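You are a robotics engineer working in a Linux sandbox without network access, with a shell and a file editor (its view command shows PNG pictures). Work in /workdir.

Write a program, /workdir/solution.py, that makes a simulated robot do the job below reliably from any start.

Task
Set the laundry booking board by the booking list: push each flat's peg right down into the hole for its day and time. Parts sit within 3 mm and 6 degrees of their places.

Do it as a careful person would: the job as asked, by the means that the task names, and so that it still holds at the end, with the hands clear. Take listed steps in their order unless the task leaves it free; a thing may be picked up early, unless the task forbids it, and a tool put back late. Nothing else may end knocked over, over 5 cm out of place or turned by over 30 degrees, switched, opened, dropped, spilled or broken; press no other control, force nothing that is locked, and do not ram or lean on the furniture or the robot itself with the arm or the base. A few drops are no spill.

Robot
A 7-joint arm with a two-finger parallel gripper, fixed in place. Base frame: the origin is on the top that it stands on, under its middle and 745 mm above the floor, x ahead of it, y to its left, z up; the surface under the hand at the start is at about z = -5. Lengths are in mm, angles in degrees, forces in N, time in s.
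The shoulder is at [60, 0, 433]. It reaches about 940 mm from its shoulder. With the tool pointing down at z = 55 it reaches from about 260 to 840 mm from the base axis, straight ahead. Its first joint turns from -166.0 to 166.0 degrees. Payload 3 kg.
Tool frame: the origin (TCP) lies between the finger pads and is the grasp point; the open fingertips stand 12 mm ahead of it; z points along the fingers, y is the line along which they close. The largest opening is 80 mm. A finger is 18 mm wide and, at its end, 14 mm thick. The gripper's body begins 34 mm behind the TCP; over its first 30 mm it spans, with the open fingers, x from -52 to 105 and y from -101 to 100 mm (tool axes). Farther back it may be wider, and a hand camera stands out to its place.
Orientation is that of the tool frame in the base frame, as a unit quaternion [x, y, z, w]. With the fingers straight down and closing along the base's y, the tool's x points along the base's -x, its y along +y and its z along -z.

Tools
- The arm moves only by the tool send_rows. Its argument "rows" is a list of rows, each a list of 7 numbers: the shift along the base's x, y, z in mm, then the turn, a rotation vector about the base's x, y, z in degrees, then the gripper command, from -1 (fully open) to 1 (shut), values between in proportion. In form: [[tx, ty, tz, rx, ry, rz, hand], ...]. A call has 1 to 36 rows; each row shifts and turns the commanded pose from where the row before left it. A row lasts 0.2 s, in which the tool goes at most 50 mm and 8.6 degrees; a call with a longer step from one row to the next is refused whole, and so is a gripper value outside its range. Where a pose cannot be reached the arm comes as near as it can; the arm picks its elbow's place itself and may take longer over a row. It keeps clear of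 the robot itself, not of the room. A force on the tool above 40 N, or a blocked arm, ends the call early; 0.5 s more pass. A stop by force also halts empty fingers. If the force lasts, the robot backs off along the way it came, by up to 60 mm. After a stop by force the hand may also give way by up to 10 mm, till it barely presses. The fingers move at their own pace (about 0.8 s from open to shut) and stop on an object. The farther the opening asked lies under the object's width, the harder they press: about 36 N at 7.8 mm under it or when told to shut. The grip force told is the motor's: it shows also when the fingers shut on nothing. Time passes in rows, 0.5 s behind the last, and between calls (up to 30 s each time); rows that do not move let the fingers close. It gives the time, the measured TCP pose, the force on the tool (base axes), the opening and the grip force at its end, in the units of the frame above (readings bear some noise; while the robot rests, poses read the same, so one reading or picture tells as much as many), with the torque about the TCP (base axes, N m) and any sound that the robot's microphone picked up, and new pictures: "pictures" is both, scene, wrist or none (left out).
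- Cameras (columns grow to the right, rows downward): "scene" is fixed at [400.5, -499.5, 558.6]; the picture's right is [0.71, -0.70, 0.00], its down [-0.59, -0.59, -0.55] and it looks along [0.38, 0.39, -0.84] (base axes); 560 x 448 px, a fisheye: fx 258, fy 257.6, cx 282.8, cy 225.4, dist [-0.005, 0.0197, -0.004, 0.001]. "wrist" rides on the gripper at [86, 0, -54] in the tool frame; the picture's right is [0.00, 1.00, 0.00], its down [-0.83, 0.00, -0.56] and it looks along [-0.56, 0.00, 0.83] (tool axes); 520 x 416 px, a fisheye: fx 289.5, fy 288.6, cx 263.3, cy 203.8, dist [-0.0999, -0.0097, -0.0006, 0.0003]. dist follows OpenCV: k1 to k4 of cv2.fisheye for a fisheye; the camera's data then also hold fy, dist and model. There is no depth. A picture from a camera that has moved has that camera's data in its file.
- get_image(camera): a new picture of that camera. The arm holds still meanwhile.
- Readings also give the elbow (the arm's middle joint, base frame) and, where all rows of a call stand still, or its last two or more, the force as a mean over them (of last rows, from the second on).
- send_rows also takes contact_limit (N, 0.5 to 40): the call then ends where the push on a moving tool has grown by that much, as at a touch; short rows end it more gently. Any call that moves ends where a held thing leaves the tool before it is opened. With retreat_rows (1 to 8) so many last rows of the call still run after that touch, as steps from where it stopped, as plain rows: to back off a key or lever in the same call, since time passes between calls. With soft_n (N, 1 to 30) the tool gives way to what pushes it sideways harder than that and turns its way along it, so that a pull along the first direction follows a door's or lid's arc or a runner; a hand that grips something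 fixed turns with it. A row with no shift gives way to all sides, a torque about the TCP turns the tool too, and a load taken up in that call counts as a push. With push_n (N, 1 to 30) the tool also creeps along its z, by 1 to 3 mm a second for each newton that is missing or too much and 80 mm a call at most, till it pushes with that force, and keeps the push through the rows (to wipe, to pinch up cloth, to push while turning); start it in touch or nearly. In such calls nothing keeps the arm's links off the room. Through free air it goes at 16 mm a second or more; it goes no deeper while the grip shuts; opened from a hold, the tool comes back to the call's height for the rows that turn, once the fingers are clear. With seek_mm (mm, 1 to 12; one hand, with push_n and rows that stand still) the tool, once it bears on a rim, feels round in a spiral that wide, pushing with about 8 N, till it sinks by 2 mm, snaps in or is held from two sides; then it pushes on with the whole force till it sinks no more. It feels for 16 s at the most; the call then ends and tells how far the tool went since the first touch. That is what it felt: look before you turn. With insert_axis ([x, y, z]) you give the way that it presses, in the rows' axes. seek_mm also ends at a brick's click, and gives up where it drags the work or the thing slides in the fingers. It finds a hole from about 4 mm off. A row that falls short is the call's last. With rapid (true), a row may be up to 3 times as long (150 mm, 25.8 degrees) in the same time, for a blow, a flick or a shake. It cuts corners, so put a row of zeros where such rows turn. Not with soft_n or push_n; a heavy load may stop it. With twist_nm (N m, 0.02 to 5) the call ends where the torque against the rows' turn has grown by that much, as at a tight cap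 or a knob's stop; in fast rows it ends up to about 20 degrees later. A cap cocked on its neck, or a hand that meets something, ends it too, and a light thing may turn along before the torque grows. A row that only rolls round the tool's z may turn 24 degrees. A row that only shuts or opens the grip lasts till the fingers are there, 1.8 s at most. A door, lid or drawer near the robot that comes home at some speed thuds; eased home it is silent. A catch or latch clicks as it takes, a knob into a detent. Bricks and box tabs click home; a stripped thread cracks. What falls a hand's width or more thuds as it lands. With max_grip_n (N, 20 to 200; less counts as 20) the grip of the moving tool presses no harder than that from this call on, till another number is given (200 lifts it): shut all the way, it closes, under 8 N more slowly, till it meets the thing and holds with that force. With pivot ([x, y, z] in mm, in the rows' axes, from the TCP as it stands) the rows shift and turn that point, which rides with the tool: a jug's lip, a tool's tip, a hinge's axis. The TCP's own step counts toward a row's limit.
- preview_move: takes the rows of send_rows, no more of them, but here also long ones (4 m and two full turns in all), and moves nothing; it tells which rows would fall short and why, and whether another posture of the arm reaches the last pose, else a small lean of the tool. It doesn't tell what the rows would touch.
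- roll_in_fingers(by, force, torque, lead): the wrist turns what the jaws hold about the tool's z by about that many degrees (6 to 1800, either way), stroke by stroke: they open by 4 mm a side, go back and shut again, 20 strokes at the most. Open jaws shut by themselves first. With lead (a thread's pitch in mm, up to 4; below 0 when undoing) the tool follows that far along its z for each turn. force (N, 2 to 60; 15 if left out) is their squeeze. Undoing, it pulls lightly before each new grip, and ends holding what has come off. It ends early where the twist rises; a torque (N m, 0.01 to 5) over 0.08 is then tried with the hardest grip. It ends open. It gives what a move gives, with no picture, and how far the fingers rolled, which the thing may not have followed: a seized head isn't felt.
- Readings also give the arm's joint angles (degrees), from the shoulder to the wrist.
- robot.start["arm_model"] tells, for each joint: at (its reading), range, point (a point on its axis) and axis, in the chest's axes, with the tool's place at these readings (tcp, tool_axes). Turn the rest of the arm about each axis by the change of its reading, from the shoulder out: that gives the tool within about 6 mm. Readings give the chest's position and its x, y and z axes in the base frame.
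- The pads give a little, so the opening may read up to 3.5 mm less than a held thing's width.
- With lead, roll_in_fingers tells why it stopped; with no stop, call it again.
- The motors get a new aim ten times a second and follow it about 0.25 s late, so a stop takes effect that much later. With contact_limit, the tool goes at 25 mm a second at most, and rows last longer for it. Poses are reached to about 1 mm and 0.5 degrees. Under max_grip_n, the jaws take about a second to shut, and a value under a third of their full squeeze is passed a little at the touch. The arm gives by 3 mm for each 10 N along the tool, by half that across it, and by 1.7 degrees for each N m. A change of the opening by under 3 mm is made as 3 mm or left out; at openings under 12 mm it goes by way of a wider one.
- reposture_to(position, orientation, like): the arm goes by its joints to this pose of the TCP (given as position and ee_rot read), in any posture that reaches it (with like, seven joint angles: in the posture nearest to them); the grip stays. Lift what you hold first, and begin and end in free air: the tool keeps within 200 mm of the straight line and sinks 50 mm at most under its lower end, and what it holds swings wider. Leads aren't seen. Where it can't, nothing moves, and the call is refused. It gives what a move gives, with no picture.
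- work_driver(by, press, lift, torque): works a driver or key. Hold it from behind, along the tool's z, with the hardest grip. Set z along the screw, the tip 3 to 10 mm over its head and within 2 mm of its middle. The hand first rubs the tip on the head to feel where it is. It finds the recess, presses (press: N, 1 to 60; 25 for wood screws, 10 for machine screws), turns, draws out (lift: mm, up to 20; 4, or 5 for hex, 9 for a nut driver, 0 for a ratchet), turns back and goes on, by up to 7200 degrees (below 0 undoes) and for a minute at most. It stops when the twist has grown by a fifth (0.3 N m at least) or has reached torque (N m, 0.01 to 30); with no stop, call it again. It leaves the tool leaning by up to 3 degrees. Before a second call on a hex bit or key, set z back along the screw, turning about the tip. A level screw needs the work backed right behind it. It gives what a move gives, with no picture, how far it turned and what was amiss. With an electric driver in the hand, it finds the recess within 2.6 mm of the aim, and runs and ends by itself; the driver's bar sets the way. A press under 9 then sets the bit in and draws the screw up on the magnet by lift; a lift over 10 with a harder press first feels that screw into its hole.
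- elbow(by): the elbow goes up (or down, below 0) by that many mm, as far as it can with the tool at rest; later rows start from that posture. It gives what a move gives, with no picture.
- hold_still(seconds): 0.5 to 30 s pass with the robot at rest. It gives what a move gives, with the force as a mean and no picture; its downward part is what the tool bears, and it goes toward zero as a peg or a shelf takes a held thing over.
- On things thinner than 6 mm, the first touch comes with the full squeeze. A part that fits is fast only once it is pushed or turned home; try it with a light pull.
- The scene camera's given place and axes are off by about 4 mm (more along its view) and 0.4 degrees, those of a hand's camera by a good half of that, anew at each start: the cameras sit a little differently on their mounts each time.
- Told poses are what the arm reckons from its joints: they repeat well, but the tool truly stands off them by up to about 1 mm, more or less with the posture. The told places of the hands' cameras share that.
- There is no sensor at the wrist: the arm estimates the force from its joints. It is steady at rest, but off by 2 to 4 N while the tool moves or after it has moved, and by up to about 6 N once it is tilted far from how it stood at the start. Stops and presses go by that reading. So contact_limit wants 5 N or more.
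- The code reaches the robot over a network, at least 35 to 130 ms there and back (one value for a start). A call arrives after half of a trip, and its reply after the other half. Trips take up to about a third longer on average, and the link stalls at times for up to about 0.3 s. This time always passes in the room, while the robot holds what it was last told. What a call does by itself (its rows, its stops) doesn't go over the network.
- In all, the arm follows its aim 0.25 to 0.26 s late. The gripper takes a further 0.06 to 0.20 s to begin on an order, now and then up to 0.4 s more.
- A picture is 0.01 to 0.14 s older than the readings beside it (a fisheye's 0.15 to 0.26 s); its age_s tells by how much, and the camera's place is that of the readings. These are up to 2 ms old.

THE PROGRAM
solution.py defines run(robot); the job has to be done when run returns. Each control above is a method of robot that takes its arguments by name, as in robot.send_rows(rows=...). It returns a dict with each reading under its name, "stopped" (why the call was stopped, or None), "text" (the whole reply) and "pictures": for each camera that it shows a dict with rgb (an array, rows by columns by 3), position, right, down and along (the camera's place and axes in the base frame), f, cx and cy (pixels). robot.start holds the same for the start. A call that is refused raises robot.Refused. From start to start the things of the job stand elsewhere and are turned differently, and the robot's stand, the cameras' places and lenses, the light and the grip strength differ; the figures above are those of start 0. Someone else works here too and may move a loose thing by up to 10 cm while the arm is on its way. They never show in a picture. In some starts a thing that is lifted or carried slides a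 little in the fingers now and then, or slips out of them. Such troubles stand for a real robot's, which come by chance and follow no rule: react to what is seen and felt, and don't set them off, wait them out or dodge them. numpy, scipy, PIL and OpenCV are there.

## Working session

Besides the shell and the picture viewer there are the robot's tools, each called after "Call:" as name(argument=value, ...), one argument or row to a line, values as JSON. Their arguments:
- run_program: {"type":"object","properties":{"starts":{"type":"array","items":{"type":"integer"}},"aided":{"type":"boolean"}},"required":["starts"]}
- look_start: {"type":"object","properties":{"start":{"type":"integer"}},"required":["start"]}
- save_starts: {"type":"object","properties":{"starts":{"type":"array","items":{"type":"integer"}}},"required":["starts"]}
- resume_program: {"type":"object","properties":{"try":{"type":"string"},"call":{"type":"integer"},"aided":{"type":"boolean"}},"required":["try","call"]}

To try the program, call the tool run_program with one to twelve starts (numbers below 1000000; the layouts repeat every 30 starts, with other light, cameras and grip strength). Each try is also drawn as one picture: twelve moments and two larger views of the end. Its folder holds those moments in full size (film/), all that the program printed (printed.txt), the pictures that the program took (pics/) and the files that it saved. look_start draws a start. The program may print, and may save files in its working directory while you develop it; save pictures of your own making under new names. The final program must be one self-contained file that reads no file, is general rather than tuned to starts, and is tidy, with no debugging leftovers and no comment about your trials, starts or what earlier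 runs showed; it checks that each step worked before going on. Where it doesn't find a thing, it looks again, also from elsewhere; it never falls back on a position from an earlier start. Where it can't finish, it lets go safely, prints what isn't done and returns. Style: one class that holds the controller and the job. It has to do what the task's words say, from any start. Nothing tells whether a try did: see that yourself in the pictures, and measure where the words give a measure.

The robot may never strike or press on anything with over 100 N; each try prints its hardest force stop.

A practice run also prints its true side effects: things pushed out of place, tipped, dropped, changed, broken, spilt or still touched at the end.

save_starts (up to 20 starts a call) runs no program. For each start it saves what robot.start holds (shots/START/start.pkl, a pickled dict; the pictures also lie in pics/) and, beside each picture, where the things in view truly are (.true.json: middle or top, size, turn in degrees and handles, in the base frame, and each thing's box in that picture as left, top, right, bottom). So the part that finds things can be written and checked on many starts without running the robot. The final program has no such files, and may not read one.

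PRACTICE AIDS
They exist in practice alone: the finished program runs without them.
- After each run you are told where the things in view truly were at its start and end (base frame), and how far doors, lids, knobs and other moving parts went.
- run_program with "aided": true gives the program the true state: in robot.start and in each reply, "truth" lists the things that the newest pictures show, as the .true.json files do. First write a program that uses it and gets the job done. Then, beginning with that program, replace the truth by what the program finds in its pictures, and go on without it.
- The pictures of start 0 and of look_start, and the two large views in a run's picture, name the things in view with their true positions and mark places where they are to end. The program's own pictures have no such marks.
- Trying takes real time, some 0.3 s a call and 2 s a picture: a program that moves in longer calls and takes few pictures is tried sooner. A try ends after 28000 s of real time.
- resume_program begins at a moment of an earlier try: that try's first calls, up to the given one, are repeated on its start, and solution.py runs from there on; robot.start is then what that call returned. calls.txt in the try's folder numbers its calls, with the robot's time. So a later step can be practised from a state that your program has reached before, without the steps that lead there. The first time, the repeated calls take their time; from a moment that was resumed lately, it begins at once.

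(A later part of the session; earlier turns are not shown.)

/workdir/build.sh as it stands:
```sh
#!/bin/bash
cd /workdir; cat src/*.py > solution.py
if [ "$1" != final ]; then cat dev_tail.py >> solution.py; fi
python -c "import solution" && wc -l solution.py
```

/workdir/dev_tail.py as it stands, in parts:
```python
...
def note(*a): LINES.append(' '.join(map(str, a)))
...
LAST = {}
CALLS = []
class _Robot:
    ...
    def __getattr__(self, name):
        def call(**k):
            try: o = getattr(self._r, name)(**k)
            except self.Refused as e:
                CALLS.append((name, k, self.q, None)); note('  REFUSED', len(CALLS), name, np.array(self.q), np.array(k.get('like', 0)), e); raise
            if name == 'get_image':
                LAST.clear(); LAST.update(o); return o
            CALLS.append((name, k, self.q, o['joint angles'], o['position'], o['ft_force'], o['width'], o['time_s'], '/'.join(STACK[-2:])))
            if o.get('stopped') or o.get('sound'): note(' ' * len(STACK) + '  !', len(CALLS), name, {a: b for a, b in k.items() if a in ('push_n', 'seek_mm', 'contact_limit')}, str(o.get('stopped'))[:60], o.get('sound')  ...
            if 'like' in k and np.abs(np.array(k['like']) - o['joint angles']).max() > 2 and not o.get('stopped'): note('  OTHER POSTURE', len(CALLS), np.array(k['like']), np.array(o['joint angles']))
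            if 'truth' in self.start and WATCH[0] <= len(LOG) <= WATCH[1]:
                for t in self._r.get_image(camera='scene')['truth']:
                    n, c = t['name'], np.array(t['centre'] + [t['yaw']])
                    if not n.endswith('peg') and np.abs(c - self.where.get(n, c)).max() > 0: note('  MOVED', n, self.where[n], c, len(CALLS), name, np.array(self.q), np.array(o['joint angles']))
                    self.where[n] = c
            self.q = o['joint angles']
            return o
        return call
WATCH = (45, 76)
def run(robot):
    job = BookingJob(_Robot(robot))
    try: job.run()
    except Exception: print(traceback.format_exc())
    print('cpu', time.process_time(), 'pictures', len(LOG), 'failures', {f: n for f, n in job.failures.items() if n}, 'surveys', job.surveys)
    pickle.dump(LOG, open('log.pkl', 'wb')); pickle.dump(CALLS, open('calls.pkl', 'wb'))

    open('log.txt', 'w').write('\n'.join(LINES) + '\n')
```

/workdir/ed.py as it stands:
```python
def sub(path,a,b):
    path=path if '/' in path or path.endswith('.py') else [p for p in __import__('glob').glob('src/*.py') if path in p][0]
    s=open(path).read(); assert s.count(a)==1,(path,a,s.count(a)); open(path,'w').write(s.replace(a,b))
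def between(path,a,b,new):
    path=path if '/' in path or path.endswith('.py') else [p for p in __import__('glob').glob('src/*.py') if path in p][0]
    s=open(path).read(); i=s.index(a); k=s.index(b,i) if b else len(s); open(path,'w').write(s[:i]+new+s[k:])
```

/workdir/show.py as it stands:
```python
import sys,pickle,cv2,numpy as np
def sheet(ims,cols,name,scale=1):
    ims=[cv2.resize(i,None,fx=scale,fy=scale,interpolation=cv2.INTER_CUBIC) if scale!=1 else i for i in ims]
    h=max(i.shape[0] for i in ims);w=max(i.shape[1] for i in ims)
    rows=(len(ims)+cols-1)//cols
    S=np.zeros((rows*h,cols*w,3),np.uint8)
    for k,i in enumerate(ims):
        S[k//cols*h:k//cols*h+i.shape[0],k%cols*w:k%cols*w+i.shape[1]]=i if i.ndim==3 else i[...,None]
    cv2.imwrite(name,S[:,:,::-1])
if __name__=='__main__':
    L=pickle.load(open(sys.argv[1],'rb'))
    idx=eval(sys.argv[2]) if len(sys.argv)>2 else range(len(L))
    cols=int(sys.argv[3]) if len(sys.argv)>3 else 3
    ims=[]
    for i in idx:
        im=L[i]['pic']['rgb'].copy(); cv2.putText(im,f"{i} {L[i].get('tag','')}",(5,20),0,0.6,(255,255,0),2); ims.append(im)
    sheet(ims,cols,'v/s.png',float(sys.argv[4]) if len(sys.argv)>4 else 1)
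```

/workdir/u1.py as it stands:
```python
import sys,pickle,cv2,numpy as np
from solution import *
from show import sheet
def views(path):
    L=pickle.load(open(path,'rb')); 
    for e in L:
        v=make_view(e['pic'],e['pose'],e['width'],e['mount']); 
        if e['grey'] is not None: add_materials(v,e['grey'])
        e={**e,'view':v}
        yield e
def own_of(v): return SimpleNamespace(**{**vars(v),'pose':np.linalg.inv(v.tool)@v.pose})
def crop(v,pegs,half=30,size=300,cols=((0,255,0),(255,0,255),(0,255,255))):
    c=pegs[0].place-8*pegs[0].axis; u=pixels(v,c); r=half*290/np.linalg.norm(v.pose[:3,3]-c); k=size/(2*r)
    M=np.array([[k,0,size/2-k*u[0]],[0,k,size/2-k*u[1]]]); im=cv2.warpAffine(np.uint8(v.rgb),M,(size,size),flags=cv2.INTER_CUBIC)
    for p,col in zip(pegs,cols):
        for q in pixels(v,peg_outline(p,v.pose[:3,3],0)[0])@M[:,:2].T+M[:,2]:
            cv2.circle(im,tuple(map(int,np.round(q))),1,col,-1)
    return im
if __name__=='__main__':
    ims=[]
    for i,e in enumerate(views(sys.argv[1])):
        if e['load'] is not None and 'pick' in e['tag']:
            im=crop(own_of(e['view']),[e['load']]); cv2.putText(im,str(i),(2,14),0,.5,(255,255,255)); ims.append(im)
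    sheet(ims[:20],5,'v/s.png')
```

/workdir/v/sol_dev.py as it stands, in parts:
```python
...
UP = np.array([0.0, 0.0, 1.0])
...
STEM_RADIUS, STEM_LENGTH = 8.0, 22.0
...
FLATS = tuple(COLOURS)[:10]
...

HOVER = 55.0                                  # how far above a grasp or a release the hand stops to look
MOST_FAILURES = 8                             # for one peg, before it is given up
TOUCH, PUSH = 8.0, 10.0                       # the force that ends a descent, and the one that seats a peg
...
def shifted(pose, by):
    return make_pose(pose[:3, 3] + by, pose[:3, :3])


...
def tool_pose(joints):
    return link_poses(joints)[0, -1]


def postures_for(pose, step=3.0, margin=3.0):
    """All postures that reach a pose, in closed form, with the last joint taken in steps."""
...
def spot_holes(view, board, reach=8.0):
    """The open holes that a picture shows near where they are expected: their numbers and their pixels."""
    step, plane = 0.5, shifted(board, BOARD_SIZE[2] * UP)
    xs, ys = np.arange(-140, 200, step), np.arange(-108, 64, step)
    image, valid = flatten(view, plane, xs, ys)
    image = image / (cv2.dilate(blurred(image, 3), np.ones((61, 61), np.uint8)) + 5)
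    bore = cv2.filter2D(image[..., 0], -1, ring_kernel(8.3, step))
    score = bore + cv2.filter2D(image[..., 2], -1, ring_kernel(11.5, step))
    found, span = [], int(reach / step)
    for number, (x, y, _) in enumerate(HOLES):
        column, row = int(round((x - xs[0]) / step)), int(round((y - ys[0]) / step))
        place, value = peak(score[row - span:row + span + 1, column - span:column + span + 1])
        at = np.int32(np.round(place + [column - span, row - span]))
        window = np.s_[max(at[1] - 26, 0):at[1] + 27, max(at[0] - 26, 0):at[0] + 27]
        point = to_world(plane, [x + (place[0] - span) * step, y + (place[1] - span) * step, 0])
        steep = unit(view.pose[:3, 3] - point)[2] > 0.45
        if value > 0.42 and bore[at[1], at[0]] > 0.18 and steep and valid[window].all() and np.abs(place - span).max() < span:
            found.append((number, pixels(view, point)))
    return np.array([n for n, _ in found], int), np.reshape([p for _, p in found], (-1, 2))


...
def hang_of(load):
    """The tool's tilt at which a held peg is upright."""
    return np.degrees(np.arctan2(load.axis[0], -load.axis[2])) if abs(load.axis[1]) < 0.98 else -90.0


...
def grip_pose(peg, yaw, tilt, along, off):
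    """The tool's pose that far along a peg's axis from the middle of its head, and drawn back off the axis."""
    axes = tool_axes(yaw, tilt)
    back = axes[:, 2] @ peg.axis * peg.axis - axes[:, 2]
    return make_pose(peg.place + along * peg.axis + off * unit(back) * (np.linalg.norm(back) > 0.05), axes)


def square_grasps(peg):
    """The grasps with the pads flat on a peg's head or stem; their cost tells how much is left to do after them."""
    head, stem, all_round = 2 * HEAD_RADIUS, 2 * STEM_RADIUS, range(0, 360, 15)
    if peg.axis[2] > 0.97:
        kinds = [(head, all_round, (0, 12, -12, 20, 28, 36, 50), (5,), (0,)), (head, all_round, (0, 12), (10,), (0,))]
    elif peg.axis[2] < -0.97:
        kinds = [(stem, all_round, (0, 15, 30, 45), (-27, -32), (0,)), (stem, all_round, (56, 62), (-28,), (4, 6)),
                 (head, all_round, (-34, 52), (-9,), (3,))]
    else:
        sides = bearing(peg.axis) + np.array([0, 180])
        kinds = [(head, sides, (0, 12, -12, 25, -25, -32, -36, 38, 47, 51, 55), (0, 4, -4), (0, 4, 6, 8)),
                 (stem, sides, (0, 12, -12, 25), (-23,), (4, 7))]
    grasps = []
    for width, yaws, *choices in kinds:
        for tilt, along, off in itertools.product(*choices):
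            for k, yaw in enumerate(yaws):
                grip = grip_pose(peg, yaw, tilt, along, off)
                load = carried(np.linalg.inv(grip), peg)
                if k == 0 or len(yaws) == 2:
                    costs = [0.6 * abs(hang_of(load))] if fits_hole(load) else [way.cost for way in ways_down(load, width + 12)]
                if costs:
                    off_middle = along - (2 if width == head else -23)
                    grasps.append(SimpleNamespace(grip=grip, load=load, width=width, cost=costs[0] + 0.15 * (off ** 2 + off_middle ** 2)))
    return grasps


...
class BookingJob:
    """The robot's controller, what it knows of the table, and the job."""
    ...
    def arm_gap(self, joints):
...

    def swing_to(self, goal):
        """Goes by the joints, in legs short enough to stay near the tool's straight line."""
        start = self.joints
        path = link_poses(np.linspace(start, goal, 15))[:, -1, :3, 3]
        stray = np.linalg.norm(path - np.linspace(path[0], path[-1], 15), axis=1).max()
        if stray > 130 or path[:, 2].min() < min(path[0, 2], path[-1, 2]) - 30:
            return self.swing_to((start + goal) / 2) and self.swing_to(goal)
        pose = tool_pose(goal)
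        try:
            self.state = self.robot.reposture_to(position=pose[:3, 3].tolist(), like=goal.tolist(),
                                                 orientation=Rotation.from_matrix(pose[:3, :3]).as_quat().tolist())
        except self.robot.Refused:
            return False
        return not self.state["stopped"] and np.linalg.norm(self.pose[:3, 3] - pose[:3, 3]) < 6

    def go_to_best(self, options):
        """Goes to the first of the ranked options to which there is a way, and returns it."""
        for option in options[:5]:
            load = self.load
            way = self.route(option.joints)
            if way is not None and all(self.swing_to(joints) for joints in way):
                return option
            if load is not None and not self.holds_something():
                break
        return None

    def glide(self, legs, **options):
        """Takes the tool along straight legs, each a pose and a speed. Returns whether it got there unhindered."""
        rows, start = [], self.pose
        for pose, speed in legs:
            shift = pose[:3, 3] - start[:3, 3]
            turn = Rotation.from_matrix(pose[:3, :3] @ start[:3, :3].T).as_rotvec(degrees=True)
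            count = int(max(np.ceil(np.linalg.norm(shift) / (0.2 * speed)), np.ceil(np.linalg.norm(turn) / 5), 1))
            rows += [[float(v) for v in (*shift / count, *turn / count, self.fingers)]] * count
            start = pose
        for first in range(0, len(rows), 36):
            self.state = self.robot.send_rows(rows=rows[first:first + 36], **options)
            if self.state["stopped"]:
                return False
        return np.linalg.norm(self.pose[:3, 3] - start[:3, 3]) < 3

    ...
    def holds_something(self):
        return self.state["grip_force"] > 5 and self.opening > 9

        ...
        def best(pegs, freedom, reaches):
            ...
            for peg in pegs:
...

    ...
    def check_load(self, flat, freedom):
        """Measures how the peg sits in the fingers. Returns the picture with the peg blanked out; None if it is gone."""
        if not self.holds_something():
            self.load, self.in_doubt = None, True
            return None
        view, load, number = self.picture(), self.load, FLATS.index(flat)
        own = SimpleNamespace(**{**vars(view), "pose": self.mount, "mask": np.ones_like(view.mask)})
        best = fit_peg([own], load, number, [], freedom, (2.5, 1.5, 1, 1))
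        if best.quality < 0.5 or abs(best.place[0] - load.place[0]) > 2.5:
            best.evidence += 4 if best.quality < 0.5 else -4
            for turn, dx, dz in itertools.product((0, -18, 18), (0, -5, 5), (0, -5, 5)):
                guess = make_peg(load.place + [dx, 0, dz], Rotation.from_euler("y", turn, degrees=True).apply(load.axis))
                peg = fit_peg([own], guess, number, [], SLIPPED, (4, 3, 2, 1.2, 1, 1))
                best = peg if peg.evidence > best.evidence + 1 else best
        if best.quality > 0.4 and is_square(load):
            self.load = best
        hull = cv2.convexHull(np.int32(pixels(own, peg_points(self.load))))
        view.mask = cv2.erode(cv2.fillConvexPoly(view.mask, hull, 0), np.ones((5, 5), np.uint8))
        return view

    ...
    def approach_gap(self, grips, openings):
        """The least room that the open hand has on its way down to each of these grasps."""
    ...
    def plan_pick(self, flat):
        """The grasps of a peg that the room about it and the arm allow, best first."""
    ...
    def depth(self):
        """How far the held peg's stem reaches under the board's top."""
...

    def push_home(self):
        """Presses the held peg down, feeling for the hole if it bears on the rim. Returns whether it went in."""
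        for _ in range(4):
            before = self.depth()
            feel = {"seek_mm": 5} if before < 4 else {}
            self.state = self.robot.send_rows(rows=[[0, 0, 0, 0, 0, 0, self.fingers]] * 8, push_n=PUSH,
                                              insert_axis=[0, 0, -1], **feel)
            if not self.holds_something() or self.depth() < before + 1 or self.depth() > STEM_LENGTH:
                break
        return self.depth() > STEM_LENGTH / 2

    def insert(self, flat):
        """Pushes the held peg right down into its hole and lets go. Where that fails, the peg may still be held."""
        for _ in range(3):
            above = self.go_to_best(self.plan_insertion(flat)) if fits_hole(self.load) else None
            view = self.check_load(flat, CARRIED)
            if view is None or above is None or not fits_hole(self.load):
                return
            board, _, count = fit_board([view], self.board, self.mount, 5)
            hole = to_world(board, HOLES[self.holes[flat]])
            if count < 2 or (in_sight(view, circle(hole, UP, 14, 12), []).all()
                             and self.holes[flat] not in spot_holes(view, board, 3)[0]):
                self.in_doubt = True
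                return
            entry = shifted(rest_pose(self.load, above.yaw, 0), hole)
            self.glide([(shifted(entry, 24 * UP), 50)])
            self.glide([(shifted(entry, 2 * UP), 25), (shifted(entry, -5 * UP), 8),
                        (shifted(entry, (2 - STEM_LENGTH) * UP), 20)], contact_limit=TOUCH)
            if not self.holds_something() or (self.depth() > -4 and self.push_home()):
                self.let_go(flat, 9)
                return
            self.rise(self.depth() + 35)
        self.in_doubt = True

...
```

View /workdir/v/s.png

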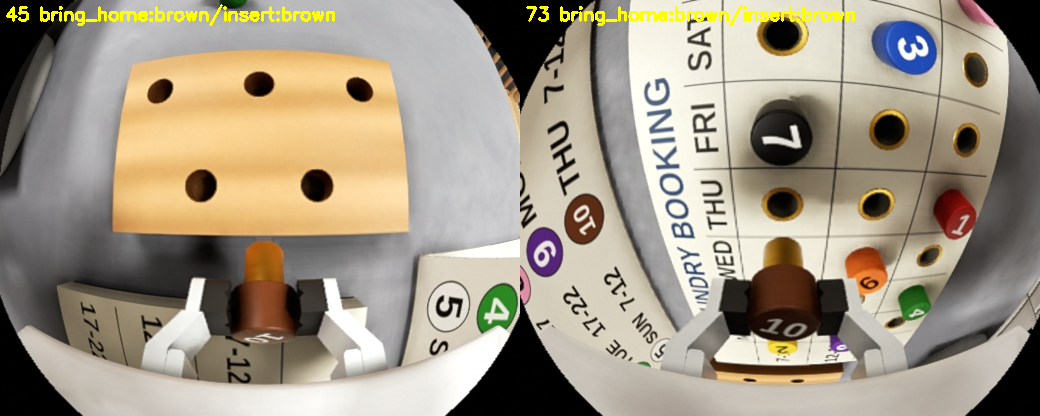

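```bash
cd /workdir && python - <<'E'
from ed import *
sub('20_view','''        if value > 0.42 and bore[at[1], at[0]] > 0.18 and steep and valid[window].all() and np.abs(place - span).max() < span:''',
'''        clear = value > (0.42 if bore[at[1], at[0]] > 0.18 else 0.55)
        if clear and steep and valid[window].all() and np.abs(place - span).max() < span:''')
between('40_motion','    def swing_to','    def go_to_best','''    def swing_to(self, goal):
        """Goes straight by the joints, in legs too short for the arm to take a way of its own."""
        start = self.joints
        for joints in np.linspace(start, goal, int(np.abs(goal - start).max() / JOINT_LEG) + 2)[1:]:
            pose = tool_pose(joints)
            try:
                self.state = self.robot.reposture_to(position=pose[:3, 3].tolist(), like=joints.tolist(),
                                                     orientation=Rotation.from_matrix(pose[:3, :3]).as_quat().tolist())
            except self.robot.Refused:
                return False
            if self.hindered() or np.linalg.norm(self.pose[:3, 3] - pose[:3, 3]) > 6:
                return False
        return True

    def hindered(self):
        """Whether the last move was stopped, or brought a link against something, which may have shifted it."""
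        leant = "leant on" in self.state["text"]
        self.in_doubt |= leant
        return leant or bool(self.state["stopped"])

''')
sub('40_motion','''            if self.state["stopped"]:
                return False''','''            if self.hindered():
                return False''')
sub('00_head','''HOVER = 55.0 ''','''JOINT_LEG = 24.0                              # the most that a joint turns in one call
HOVER = 55.0 ''')
sub('50_see','''                best = peg if peg.evidence > best.evidence + 1 else best''','''                best = peg if peg.quality > 0.55 and peg.evidence > best.evidence + 1 else best''')
between('60_job','    def push_home','    def insert','''    def push_home(self):
        """Presses a peg on that has not come right down, feeling for the hole if it bears on the rim.

        Returns whether it went in.
        """
        for _ in range(4):
            before = self.depth()
            if before > STEM_LENGTH - 1.5:
                break
            feel = {"seek_mm": 5} if before < 4 else {}
            self.state = self.robot.send_rows(rows=[[0, 0, 0, 0, 0, 0, self.fingers]] * 8, push_n=PUSH,
                                              insert_axis=[0, 0, -1], **feel)
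            if not self.holds_something() or self.depth() < before + 1:
                break
        return self.depth() > STEM_LENGTH / 2

''')
sub('60_job','''            self.glide([(shifted(entry, 2 * UP), 25), (shifted(entry, -5 * UP), 8),
                        (shifted(entry, (2 - STEM_LENGTH) * UP), 20)], contact_limit=TOUCH)''',
'''            legs = ((-2, 25), (5, 8), (STEM_LENGTH - 3, 20), (STEM_LENGTH + 4, 8))
            self.glide([(shifted(entry, -depth * UP), speed) for depth, speed in legs], contact_limit=TOUCH)''')
sub('dev_tail.py','''            if 'like' in k and np.abs''','''            if 'leant' in o['text']: note('  LEANT', len(CALLS), name, [l for l in o['text'].split('\\n') if 'leant' in l], np.array(self.q), np.array(o['joint angles']), sorted(o)); EVENTS.append('leant')
            if o.get('sound'): EVENTS.append(str(o['sound'])[:30])
            if o.get('stopped') and not {'contact_limit', 'seek_mm'} & set(k): EVENTS.append(name[:4] + ':' + o['stopped'][:30])
            if 'like' in k and np.abs''')
sub('dev_tail.py','''CALLS = []''','''CALLS = []; EVENTS = []''')
sub('dev_tail.py','''CALLS.append((name, k, self.q, None));''','''CALLS.append((name, k, self.q, None)); EVENTS.append('refused');''')
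sub('dev_tail.py',"""'surveys', job.surveys)""","""'surveys', job.surveys, 'events', {e: EVENTS.count(e) for e in EVENTS})""")
sub('dev_tail.py',"""WATCH = (45, 76)""","""WATCH = (-1, -1)""")
sub('dev_tail.py',"""o['time_s'], '/'.join(STACK[-2:])))""","""o['time_s'], '/'.join(STACK[-2:]), time.process_time()))""")
E
./build.sh; cat t14.py; tail -30 runs/013_start34/log.txt | cut -c1-150
```

```text
1767 solution.py
from lib import *; import time,sys
src=''.join(open(f).read() for f in sorted(glob.glob('/workdir/src/*.py'))); exec(compile(src,'src','exec'))
J=pickle.load(open('v/jobs.pkl','rb'))
H=dict(zip(FLATS,[11,0,16,5,18,7,12,20,1,9]))
for s,v in J.items():
    j=BookingJob(SimpleNamespace(start=v['state'],Refused=Exception)); vars(j).update(v); j.holes=H
    j.state['joint angles']=[bearing(j.board[:3,3]-SHOULDER),10,0,120,0,50,0]
    allp=dict(j.pegs)
    for f,p in allp.items():
        if p.axis[2]>.97 and p.place[2]>j.table_z+36: continue
        o=[]
        for mode in ('start','end'):
            j.pegs=dict(allp) if mode=='start' else {g:(q if g==f else make_peg(j.seat(g),UP)) for g,q in allp.items()}
            t=time.time(); R=j.plan_pick(f)
            o.append('NONE' if not R else f"cost {R[0].cost:4.0f} gap {R[0].gap:.1f} w{R[0].width:.0f} op{R[0].opening:.0f} tilt {np.degrees(np.arcsin(R[0].pose[2,0])):3.0f} {time.time()-t:.0f}s")
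        if p.axis[2]<.97 or 'NONE' in o or R[0].gap<4: print(s,f'{f:6}',np.int32(to_local(j.board,p.place)),round(p.axis[2],1),' | '.join(o),flush=True)
    o=[]
    for f in FLATS:
        j.pegs={g:make_peg(j.seat(g),UP) for g in FLATS if g!=f}; j.state['width']=25.2; j.load=make_peg([0,0,5],-UP); R=j.plan_insertion(f); o.append(f'{R[0].cost:.0f}' if R else 'NONE')
    print(s,'insertion',*o)
  go 11 {width=26.0 cost=145.8 gap=6.3 opening=40.0 descent=55.0 tilt=-25} hang 65
  425s p73 confirm:brown -> True peg[ 35.  505.7  12.9][-19 -98   0] q0.74 e63 l128 cpu0
  p74 load [-0.2  0.   8.9] 65.0 -> [-0.7  0.1  9. ] 65.0 q0.70 w25.1
 431s p74 pick:brown -> True  cpu2
  go 38 {yaw=320.0 lean=0.0 cost=16.3 descent=40.0 tilt=65} 
  p75 load [-0.7  0.1  9. ] 65.0 -> [-0.7  0.   9.7] 65.0 q0.90 w25.1
   442s p76 confirm:brown -> True peg[ 32.5 492.1  31.9][  0   0 100] q0.97 e68 l85 cpu0
  444s p77 confirm:brown -> True peg[ 33.3 493.2  31.9][  0   0 100] q0.98 e67 l82 cpu0
  go 24 {width=26.0 cost=16.3 gap=7.0 opening=40.0 descent=55.0 tilt=0} hang 0
  447s p78 confirm:brown -> True peg[ 32.8 493.2  31.9][  0   0 100] q0.82 e76 l132 cpu0
  p79 load [ 0. -0.  5.] 0.0 -> [ 0.1 -0.   5.1] 0.0 q0.65 w24.8
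 454s p79 pick:brown -> True  cpu1
  p80 load [ 0.1 -0.   5.1] 0.0 -> [ 0.  -0.1  5.5] 0.0 q0.78 w24.8
    ! send_rows {'contact_limit': 8.0} stopped in row 10: the force on the tool changed by as much  [447.6 355.3  66.6] [2.4 0.4 1.4] 24.8
     ! send_rows {'push_n': 10.0, 'seek_mm': 5} stopped in row 8: it sank and bears again, or is held from t [446.8 354.5  47.6] [1.1 0.8 2.8] 25.1
  472s p80 push_home -> True depth 21.9 cpu0
   475s p81 confirm:brown -> True peg[446.5 354.9  41.9][  0   0 100] q0.94 e93 l98 cpu0
475s p81 bring_home:brown -> True  cpu5
495s p89 survey -> None 
      purple peg[306.8 307.9  41.9][  0   0 100] q0.91 e89 l385 board[-107.5  -21.8   42. ]
      yellow peg[309.5 361.4  41.9][  0   0 100] q0.90 e85 l385 board[-107.5   31.7   42. ]
      blue peg[536.1 296.4  41.9][  0   0 100] q0.90 e85 l182 board[122.  -22.2  42. ]
      green peg[350.  251.4  41.9][  0   0 100] q0.88 e77 l345 board[-61.7 -76.1  42. ]
      red peg[441.6 247.   41.9][  0   0 100] q0.86 e72 l335 board[ 30.  -76.2  42. ]
      orange peg[398.6 303.2  41.9][  0   0 100] q0.81 e71 l381 board[-15.7 -22.1  42. ]
      brown peg[447.  355.   41.9][  0   0 100] q0.80 e66 l342 board[30.2 32.  42. ]
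      pink peg[579.7 240.2  41.9][  0   0 100] q0.75 e63 l329 board[168.3 -76.3  42. ]
      black peg[ 80.9 242.8  39.9][  0   0 100] q0.79 e57 l378 board[-330.1  -97.8   40. ]
      white peg[584.9 348.2  41.9][  0   0 100] q0.50 e40 l261 board[168.3  31.9  42. ]
      missing [] blocks [array([283.8,  -1.3,   0. ]), array([-293.9,  -34. ,    0. ])] cpu28
```

```bash
cd /workdir && cat > u11.py <<'E'
from u1 import *
def job_at(path,i):
    e=pickle.load(open(path,'rb'))[i]
    st={'position':e['pose'][:3,3],'ee_rot':Rotation.from_matrix(e['pose'][:3,:3]).as_quat(),'joint angles':e['q'],'width':e['width'],'pictures':{'wrist':e['pic']}}
    j=BookingJob(SimpleNamespace(start=st,Refused=Exception))
    for k in ('mount','grey','load','board','list','blocks','pegs'): setattr(j,k,e[k])
    j.table_z=j.board[2,3]; j.unknown=0.; j.holes=dict(zip(FLATS,[11,0,16,5,18,7,12,20,1,9])); return j,e
E
python - <<'E'
from u11 import *
np.set_printoptions(precision=0,suppress=True,linewidth=200)
j,e=job_at('runs/013_start34/log.pkl',-1)
p=j.pegs['black']; print(p.place, j.plan_pick('black'))
for tilt in (0,12,20,28,36,50,-12):
  o=[]
  for yaw in range(0,360,30):
    g=grip_pose(p,yaw,tilt,5,0); gap=j.approach_gap([g],[40])[0]
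    Q=postures_for(shifted(g,55*UP)); Q2=postures_for(g)
    o.append(f"{gap:4.0f}/{j.arm_gap(Q).max() if len(Q) else -99:3.0f}/{j.arm_gap(Q2).max() if len(Q2) else -99:3.0f}")
  print(tilt,*o)
E
ls shots/4 shots/4/pics
```

```text
[ 81. 244.  40.] []
0   -3/ 71/ 29   -3/ 71/ 29   -3/ 71/ 29  -12/ 71/ 29   -3/ 71/ 29   -3/ 71/ 29   -3/ 65/ 29   -3/ 70/ 29   -3/ 68/ 29   -6/ 71/ 29   -3/ 71/ 29   -3/ 71/ 29
12   -4/ 64/ 26   -4/ 72/ 23   -2/ 72/ 23  -13/ 68/ 23   -2/ 70/ 23   -4/ 60/ 23   -4/ 64/ 26   -4/ 72/ 27   -4/ 67/ 29   -3/ 70/ 38   -4/ 62/ 36   -4/ 41/ 31
20   -4/ 49/ 21   -4/ 69/ 18   -4/ 47/ 18  -11/ 36/ 18   -4/ 56/ 18   -4/ 50/ 18   -4/ 61/ 21   -4/ 72/ 23   -1/ 72/ 29    1/ 72/ 45   -1/ 68/ 41   -4/ 52/ 31
28   -4/ 41/ 14   -4/ 44/ 10   -4/ 24/ 10  -12/-99/-99   -4/ 39/ 10   -4/ 40/ 10   -4/ 58/ 14   -4/ 71/ 17  -11/ 72/ 31    0/ 72/ 53  -11/ 72/ 46   -4/ 66/ 30
36   -3/ 20/  5   -3/ 19/  1   -3/  5/  1  -11/-99/-99   -3/ 25/  1   -3/ 29/  1   -3/ 57/  6   -3/ 65/ 13  -10/ 72/ 35    0/ 72/ 61  -10/ 71/ 52   -3/ 71/ 28
50  -13/-13/-14  -13/-13/-21  -11/-20/-38  -13/-63/-62  -13/  0/-28  -13/ 13/-15  -13/ 42/ -2  -10/ 54/ 15   -7/ 72/ 45    0/ 72/ 50  -10/ 72/ 55  -13/ 57/ 27
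-12   -4/ 72/ 26   -4/ 72/ 31   -4/ 67/ 36   -4/ 70/ 38   -4/ 62/ 29   -4/ 41/ 27   -4/ 64/ 26   -4/ 60/ 23   -2/ 70/ 23  -13/ 66/ 23   -2/ 72/ 23   -4/ 72/ 23
shots/4:
pics
start.pkl

shots/4/pics:
000_scene.json
000_scene.png
000_scene.true.json
000_wrist.json
000_wrist.png
000_wrist.true.json
```

View /workdir/runs/013_start34/film.png

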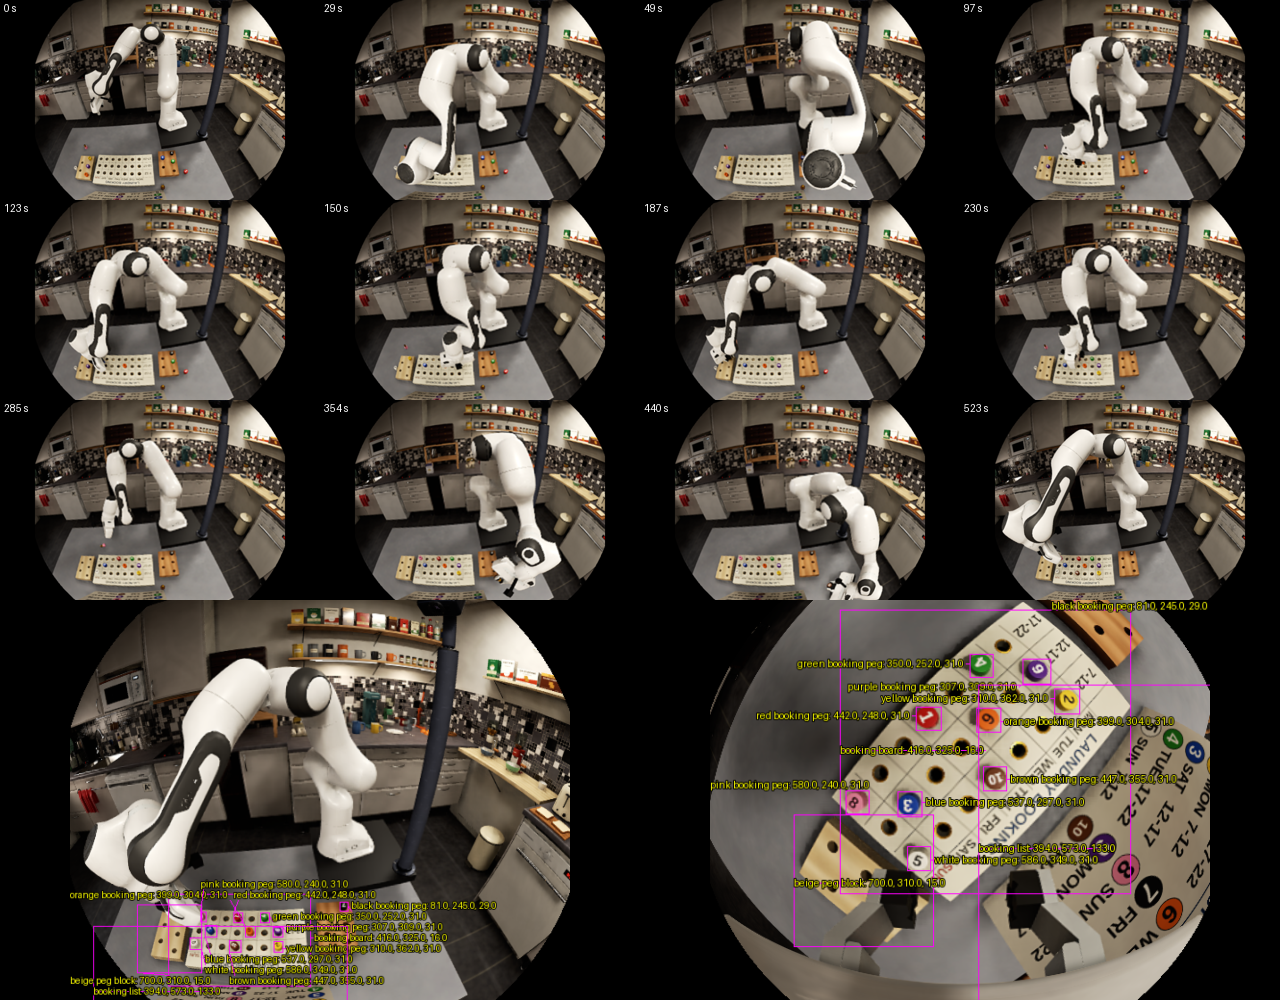

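```bash
cd /workdir && python - <<'E'
from ed import *
sub('28_grasps','''[(head, all_round, (0, 12, -12, 20, 28, 36, 50), (5,), (0,)), (head, all_round, (0, 12), (10,), (0,))]''','''[(head, all_round, (0, 12, -12, 20, -20, 28, 36, 50), (5, 9), (0,))]''')
E
./build.sh; python - <<'E'
from u11 import *
import time
j,e=job_at('runs/013_start34/log.pkl',-1); t=time.time()
for o in j.plan_pick('black')[:5]: print(round(o.cost),round(o.gap,1),o.opening,hang_of(o.load),o.load.place,o.joints.round())
print(time.time()-t)
E
```

```text
1767 solution.py
64 2.6 40.0 20.0 [-3.1  0.   8.5] [ 84.  16.   0. 166.  -6.  18.   1.]
74 2.6 40.0 -20.0 [3.1 0.  8.5] [  84.   16.    0.  166.   -6.   18. -179.]
0.31526637077331543
```

Call:
run_program(
  starts=[64,85,70,63,76,81],
)

```text
start 64: the program ran to its end; ended at 664 s after 434 calls; force stops 0; side effects: none; picture: runs/023_start64/film.png
truly, at the start (base frame, mm): booking board middle [416.0, 325.0, 16.0], turned -3.0 degrees; red booking peg middle [26.0, 398.0, 21.0], turned 104.0 degrees; yellow booking peg middle [668.0, 245.0, 29.0], turned 0.0 degrees; blue booking peg middle [148.0, 270.0, 29.0], turned -6.0 degrees; green booking peg middle [88.0, 309.0, 29.0], turned -6.0 degrees; white booking peg middle [773.0, 329.0, 21.0], turned 104.0 degrees; orange booking peg middle [668.0, 375.0, 29.0], turned 0.0 degrees; black booking peg middle [81.0, 245.0, 29.0], turned -6.0 degrees; pink booking peg middle [752.0, 121.0, 21.0], turned -73.0 degrees; purple booking peg middle [668.0, 310.0, 29.0], turned 0.0 degrees; brown booking peg middle [183.0, 464.0, 21.0], turned -14.0 degrees; beige peg block middle [700.0, 310.0, 15.0], turned 0.0 degrees; booking list middle [394.0, 572.0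, 133.0], turned -1.0 degrees
truly, at the end (base frame, mm): booking board middle [416.0, 325.0, 16.0], turned -3.0 degrees; red booking peg middle [442.0, 247.0, 31.0], turned 29.0 degrees; yellow booking peg middle [310.0, 363.0, 31.0], turned 40.0 degrees; blue booking peg middle [537.0, 296.0, 31.0], turned -51.0 degrees; green booking peg middle [350.0, 252.0, 31.0], turned -81.0 degrees; white booking peg middle [586.0, 348.0, 31.0], turned 103.0 degrees; orange booking peg middle [399.0, 303.0, 31.0], turned 6.0 degrees; black booking peg middle [494.0, 353.0, 31.0], turned -96.0 degrees; pink booking peg middle [580.0, 240.0, 31.0], turned 13.0 degrees; purple booking peg middle [307.0, 308.0, 31.0], turned 70.0 degrees; brown booking peg middle [448.0, 356.0, 31.0], turned -170.0 degrees; booking list middle [394.0, 572.0, 133.0], turned -1.0 degrees
The board is set by the list.
cpu 136.517617605 pictures 95 failures {'brown': 1} surveys 3 events {}

start 85: the program ran to its end; ended at 828 s after 556 calls; force stops 0; side effects: none; picture: runs/023_start85/film.png
truly, at the start (base frame, mm): booking board middle [523.0, 241.0, 11.0], turned 135.0 degrees; red booking peg middle [675.0, -99.0, 16.0], turned 86.0 degrees; yellow booking peg middle [379.0, 476.0, 24.0], turned 135.0 degrees; blue booking peg middle [738.0, 84.0, 24.0], turned 132.0 degrees; green booking peg middle [757.0, 15.0, 24.0], turned 132.0 degrees; white booking peg middle [265.0, 452.0, 24.0], turned 135.0 degrees; orange booking peg middle [256.0, 355.0, 16.0], turned -148.0 degrees; black booking peg middle [805.0, 59.0, 24.0], turned 132.0 degrees; purple booking peg middle [379.0, 407.0, 13.0], turned -108.0 degrees; brown booking peg middle [689.0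, 40.0, 24.0], turned 132.0 degrees; booking list middle [385.0, 36.0, 128.0], turned 135.0 degrees; brown peg block middle [735.0, 38.0, 10.0], turned 132.0 degrees
truly, at the end (base frame, mm): booking board middle [523.0, 241.0, 11.0], turned 135.0 degrees; red booking peg middle [556.0, 316.0, 26.0], turned 128.0 degrees; yellow booking peg middle [578.0, 142.0, 26.0], turned 95.0 degrees; blue booking peg middle [452.0, 342.0, 26.0], turned 167.0 degrees; green booking peg middle [621.0, 250.0, 26.0], turned 146.0 degrees; white booking peg middle [382.0, 337.0, 26.0], turned 110.0 degrees; orange booking peg middle [550.0, 245.0, 26.0], turned 160.0 degrees; black booking peg middle [447.0, 272.0, 26.0], turned 163.0 degrees; pink booking peg middle [458.0, 414.0, 26.0], turned -109.0 degrees; purple booking peg middle [616.0, 180.0, 26.0], turned -46.0 degrees; brown booking peg middle [480.0, 240.0, 26.0], turned 128.0 degrees; beige peg block middle [311.0, 453.0, 10.0], turned 135.0 degrees; booking list middle [385.0, 36.0, 128.0], turned 135.0 degrees; brown peg block middle [735.0, 38.0, 10.0], turned 132.0 degrees
The board is set by the list.
cpu 205.931130175 pictures 126 failures {'red': 1, 'orange': 2, 'pink': 1} surveys 5 events {'send:stopped in row 4: the held thi': 1, 'repo:the held thing left the tool; ': 1}

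start 70: the program ran to its end; ended at 547 s after 382 calls; force stops 0; side effects: none; picture: runs/023_start70/film.png
truly, at the start (base frame, mm): booking board middle [523.0, 240.0, 11.0], turned 135.0 degrees; red booking peg middle [772.0, -141.0, 16.0], turned 46.0 degrees; yellow booking peg middle [350.0, 503.0, 24.0], turned 134.0 degrees; blue booking peg middle [687.0, 84.0, 16.0], turned 121.0 degrees; green booking peg middle [758.0, -53.0, 16.0], turned -71.0 degrees; white booking peg middle [235.0, 481.0, 24.0], turned 134.0 degrees; orange booking peg middle [285.0, 337.0, 16.0], turned -152.0 degrees; black booking peg middle [906.0, -6.0, 16.0], turned 173.0 degrees; pink booking peg middle [283.0, 527.0, 24.0], turned 134.0 degrees; purple booking peg middle [303.0, 458.0, 24.0], turned 134.0 degrees; brown booking peg middle [689.0, 28.0, 24.0], turned 135.0 degrees; beige peg block middle [281.0, 481.0, 10.0], turned 134.0 degrees
truly, at the end (base frame, mm): booking board middle [523.0, 240.0, 11.0], turned 135.0 degrees; red booking peg middle [555.0, 315.0, 26.0], turned 100.0 degrees; yellow booking peg middle [577.0, 141.0, 26.0], turned 94.0 degrees; blue booking peg middle [452.0, 342.0, 26.0], turned 146.0 degrees; green booking peg middle [621.0, 250.0, 26.0], turned -35.0 degrees; white booking peg middle [382.0, 336.0, 26.0], turned 119.0 degrees; orange booking peg middle [551.0, 245.0, 26.0], turned 178.0 degrees; black booking peg middle [447.0, 272.0, 26.0], turned 47.0 degrees; pink booking peg middle [458.0, 413.0, 26.0], turned 129.0 degrees; purple booking peg middle [615.0, 180.0, 26.0], turned 89.0 degrees; brown booking peg middle [479.0, 240.0, 26.0], turned 145.0 degrees; booking list middle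 [392.0, 16.0, 128.0], turned 137.0 degrees; beige peg block middle [281.0, 481.0, 10.0], turned 134.0 degrees
The board is set by the list.
cpu 91.049140909 pictures 82 failures {} surveys 2 events {}

start 63: the program ran to its end; ended at 1026 s after 676 calls; force stops 0; side effects: none; picture: runs/023_start63/film.png
truly, at the start (base frame, mm): booking board middle [488.0, 276.0, 11.0], turned 135.0 degrees; red booking peg middle [606.0, -98.0, 16.0], turned -176.0 degrees; yellow booking peg middle [432.0, 573.0, 16.0], turned 62.0 degrees; blue booking peg middle [646.0, 115.0, 16.0], turned -65.0 degrees; green booking peg middle [775.0, 0.0, 8.0], turned -136.0 degrees; white booking peg middle [238.0, 477.0, 24.0], turned 132.0 degrees; orange booking peg middle [257.0, 408.0, 24.0], turned 132.0 degrees; black booking peg middle [769.0, 87.0, 24.0], turned 135.0 degrees; pink booking peg middle [400.0, 608.0, 16.0], turned 62.0 degrees; purple booking peg middle [305.0, 451.0, 24.0], turned 132.0 degrees; brown booking peg middle [548.0, 21.0, 8.0], turned 51.0 degrees; booking list middle [315.0, 87.0, 128.0], turned 137.0 degrees; beige peg block middle [283.0, 475.0, 10.0], turned 132.0 degrees
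truly, at the end (base frame, mm): booking board middle [488.0, 276.0, 11.0], turned 135.0 degrees; red booking peg middle [520.0, 351.0, 26.0], turned 105.0 degrees; yellow booking peg middle [541.0, 177.0, 26.0], turned -55.0 degrees; blue booking peg middle [418.0, 378.0, 26.0], turned -40.0 degrees; green booking peg middle [585.0, 286.0, 26.0], turned -127.0 degrees; white booking peg middle [347.0, 372.0, 26.0], turned 117.0 degrees; orange booking peg middle [515.0, 281.0, 26.0], turned 102.0 degrees; black booking peg middle [411.0, 308.0, 26.0], turned 165.0 degrees; pink booking peg middle [423.0, 449.0, 26.0], turned 70.0 degrees; purple booking peg middle [580.0, 215.0, 26.0], turned 92.0 degrees; brown booking peg middle [444.0, 274.0, 26.0], turned -149.0 degrees; booking list middle [315.0, 87.0, 128.0], turned 137.0 degrees
The board is set by the list.
cpu 231.778385875 pictures 151 failures {'green': 1, 'pink': 1, 'brown': 1} surveys 5 events {'send:stopped in row 4: the held thi': 2}

start 76: the program ran to its end; ended at 788 s after 537 calls; force stops 0; side effects: none; picture: runs/023_start76/film.png
truly, at the start (base frame, mm): booking board middle [310.0, -400.0, 16.0], turned -90.0 degrees; red booking peg middle [420.0, -68.0, 29.0], turned -90.0 degrees; yellow booking peg middle [245.0, -668.0, 29.0], turned -90.0 degrees; blue booking peg middle [240.0, -166.0, 21.0], turned -126.0 degrees; green booking peg middle [330.0, 48.0, 21.0], turned -173.0 degrees; white booking peg middle [371.0, -773.0, 21.0], turned 87.0 degrees; orange booking peg middle [355.0, -627.0, 21.0], turned -133.0 degrees; black booking peg middle [229.0, -49.0, 21.0], turned 13.0 degrees; pink booking peg middle [277.0, -732.0, 29.0], turned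 -90.0 degrees; purple booking peg middle [310.0, -668.0, 29.0], turned -90.0 degrees; brown booking peg middle [359.0, -180.0, 18.0], turned -149.0 degrees; booking list middle [569.0, -390.0, 133.0], turned -90.0 degrees; brown peg block middle [355.0, -100.0, 15.0], turned -90.0 degrees; beige peg block middle [310.0, -700.0, 15.0], turned -90.0 degrees
truly, at the end (base frame, mm): booking board middle [310.0, -400.0, 16.0], turned -90.0 degrees; red booking peg middle [234.0, -430.0, 31.0], turned -163.0 degrees; yellow booking peg middle [342.0, -292.0, 31.0], turned -62.0 degrees; blue booking peg middle [288.0, -522.0, 31.0], turned 109.0 degrees; green booking peg middle [235.0, -338.0, 31.0], turned 102.0 degrees; white booking peg middle [343.0, -568.0, 31.0], turned 117.0 degrees; orange booking peg middle [288.0, -384.0, 31.0], turned -133.0 degrees; black booking peg middle [342.0, -476.0, 31.0], turned 100.0 degrees; pink booking peg middle [235.0, -568.0, 31.0], turned -50.0 degrees; purple booking peg middle [288.0, -291.0, 31.0], turned -40.0 degrees; brown booking peg middle [342.0, -430.0, 31.0], turned 101.0 degrees; booking list middle [569.0, -390.0, 133.0], turned -90.0 degrees
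The board is set by the list.
cpu 185.656225568 pictures 122 failures {'red': 2, 'white': 1, 'black': 1} surveys 5 events {'send:stopped in row 4: the held thi': 1}

start 81: the program ran to its end; ended at 476 s after 320 calls; force stops 0; side effects: none; picture: runs/023_start81/film.png
truly, at the start (base frame, mm): booking board middle [340.0, 14.0, 16.0], turned -89.0 degrees; red booking peg middle [368.0, 356.0, 29.0], turned -89.0 degrees; yellow booking peg middle [182.0, -271.0, 13.0], turned 93.0 degrees; blue booking peg middle [271.0, 290.0, 29.0], turned -89.0 degrees; green booking peg middle [303.0, 355.0, 29.0], turned -89.0 degrees; white booking peg middle [350.0, -347.0, 29.0], turned -89.0 degrees; orange booking peg middle [356.0, -226.0, 21.0], turned -22.0 degrees; black booking peg middle [238.0, 354.0, 29.0], turned -89.0 degrees; pink booking peg middle [205.0, -320.0, 21.0], turned -28.0 degrees; purple booking peg middle [315.0, -284.0, 29.0], turned -89.0 degrees; brown booking peg middle [337.0, 292.0, 29.0], turned -89.0 degrees; beige peg block middle [316.0, -316.0, 15.0], turned -89.0 degrees
truly, at the end (base frame, mm): booking board middle [340.0, 14.0, 16.0], turned -89.0 degrees; red booking peg middle [264.0, -17.0, 31.0], turned 86.0 degrees; yellow booking peg middle [371.0, 122.0, 31.0], turned 66.0 degrees; blue booking peg middle [319.0, -108.0, 31.0], turned -119.0 degrees; green booking peg middle [263.0, 76.0, 31.0], turned 121.0 degrees; white booking peg middle [374.0, -154.0, 31.0], turned -64.0 degrees; orange booking peg middle [317.0, 29.0, 31.0], turned 123.0 degrees; black booking peg middle [372.0, -62.0, 31.0], turned -164.0 degrees; pink booking peg middle [266.0, -154.0, 31.0], turned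 -39.0 degrees; purple booking peg middle [317.0, 122.0, 31.0], turned 41.0 degrees; brown booking peg middle [372.0, -15.0, 31.0], turned -114.0 degrees; booking list middle [565.0, 0.0, 133.0], turned -90.0 degrees; beige peg block middle [316.0, -316.0, 15.0], turned -89.0 degrees; brown peg block middle [303.0, 323.0, 15.0], turned -89.0 degrees
The board is set by the list.
cpu 93.577372232 pictures 67 failures {} surveys 2 events {}
```

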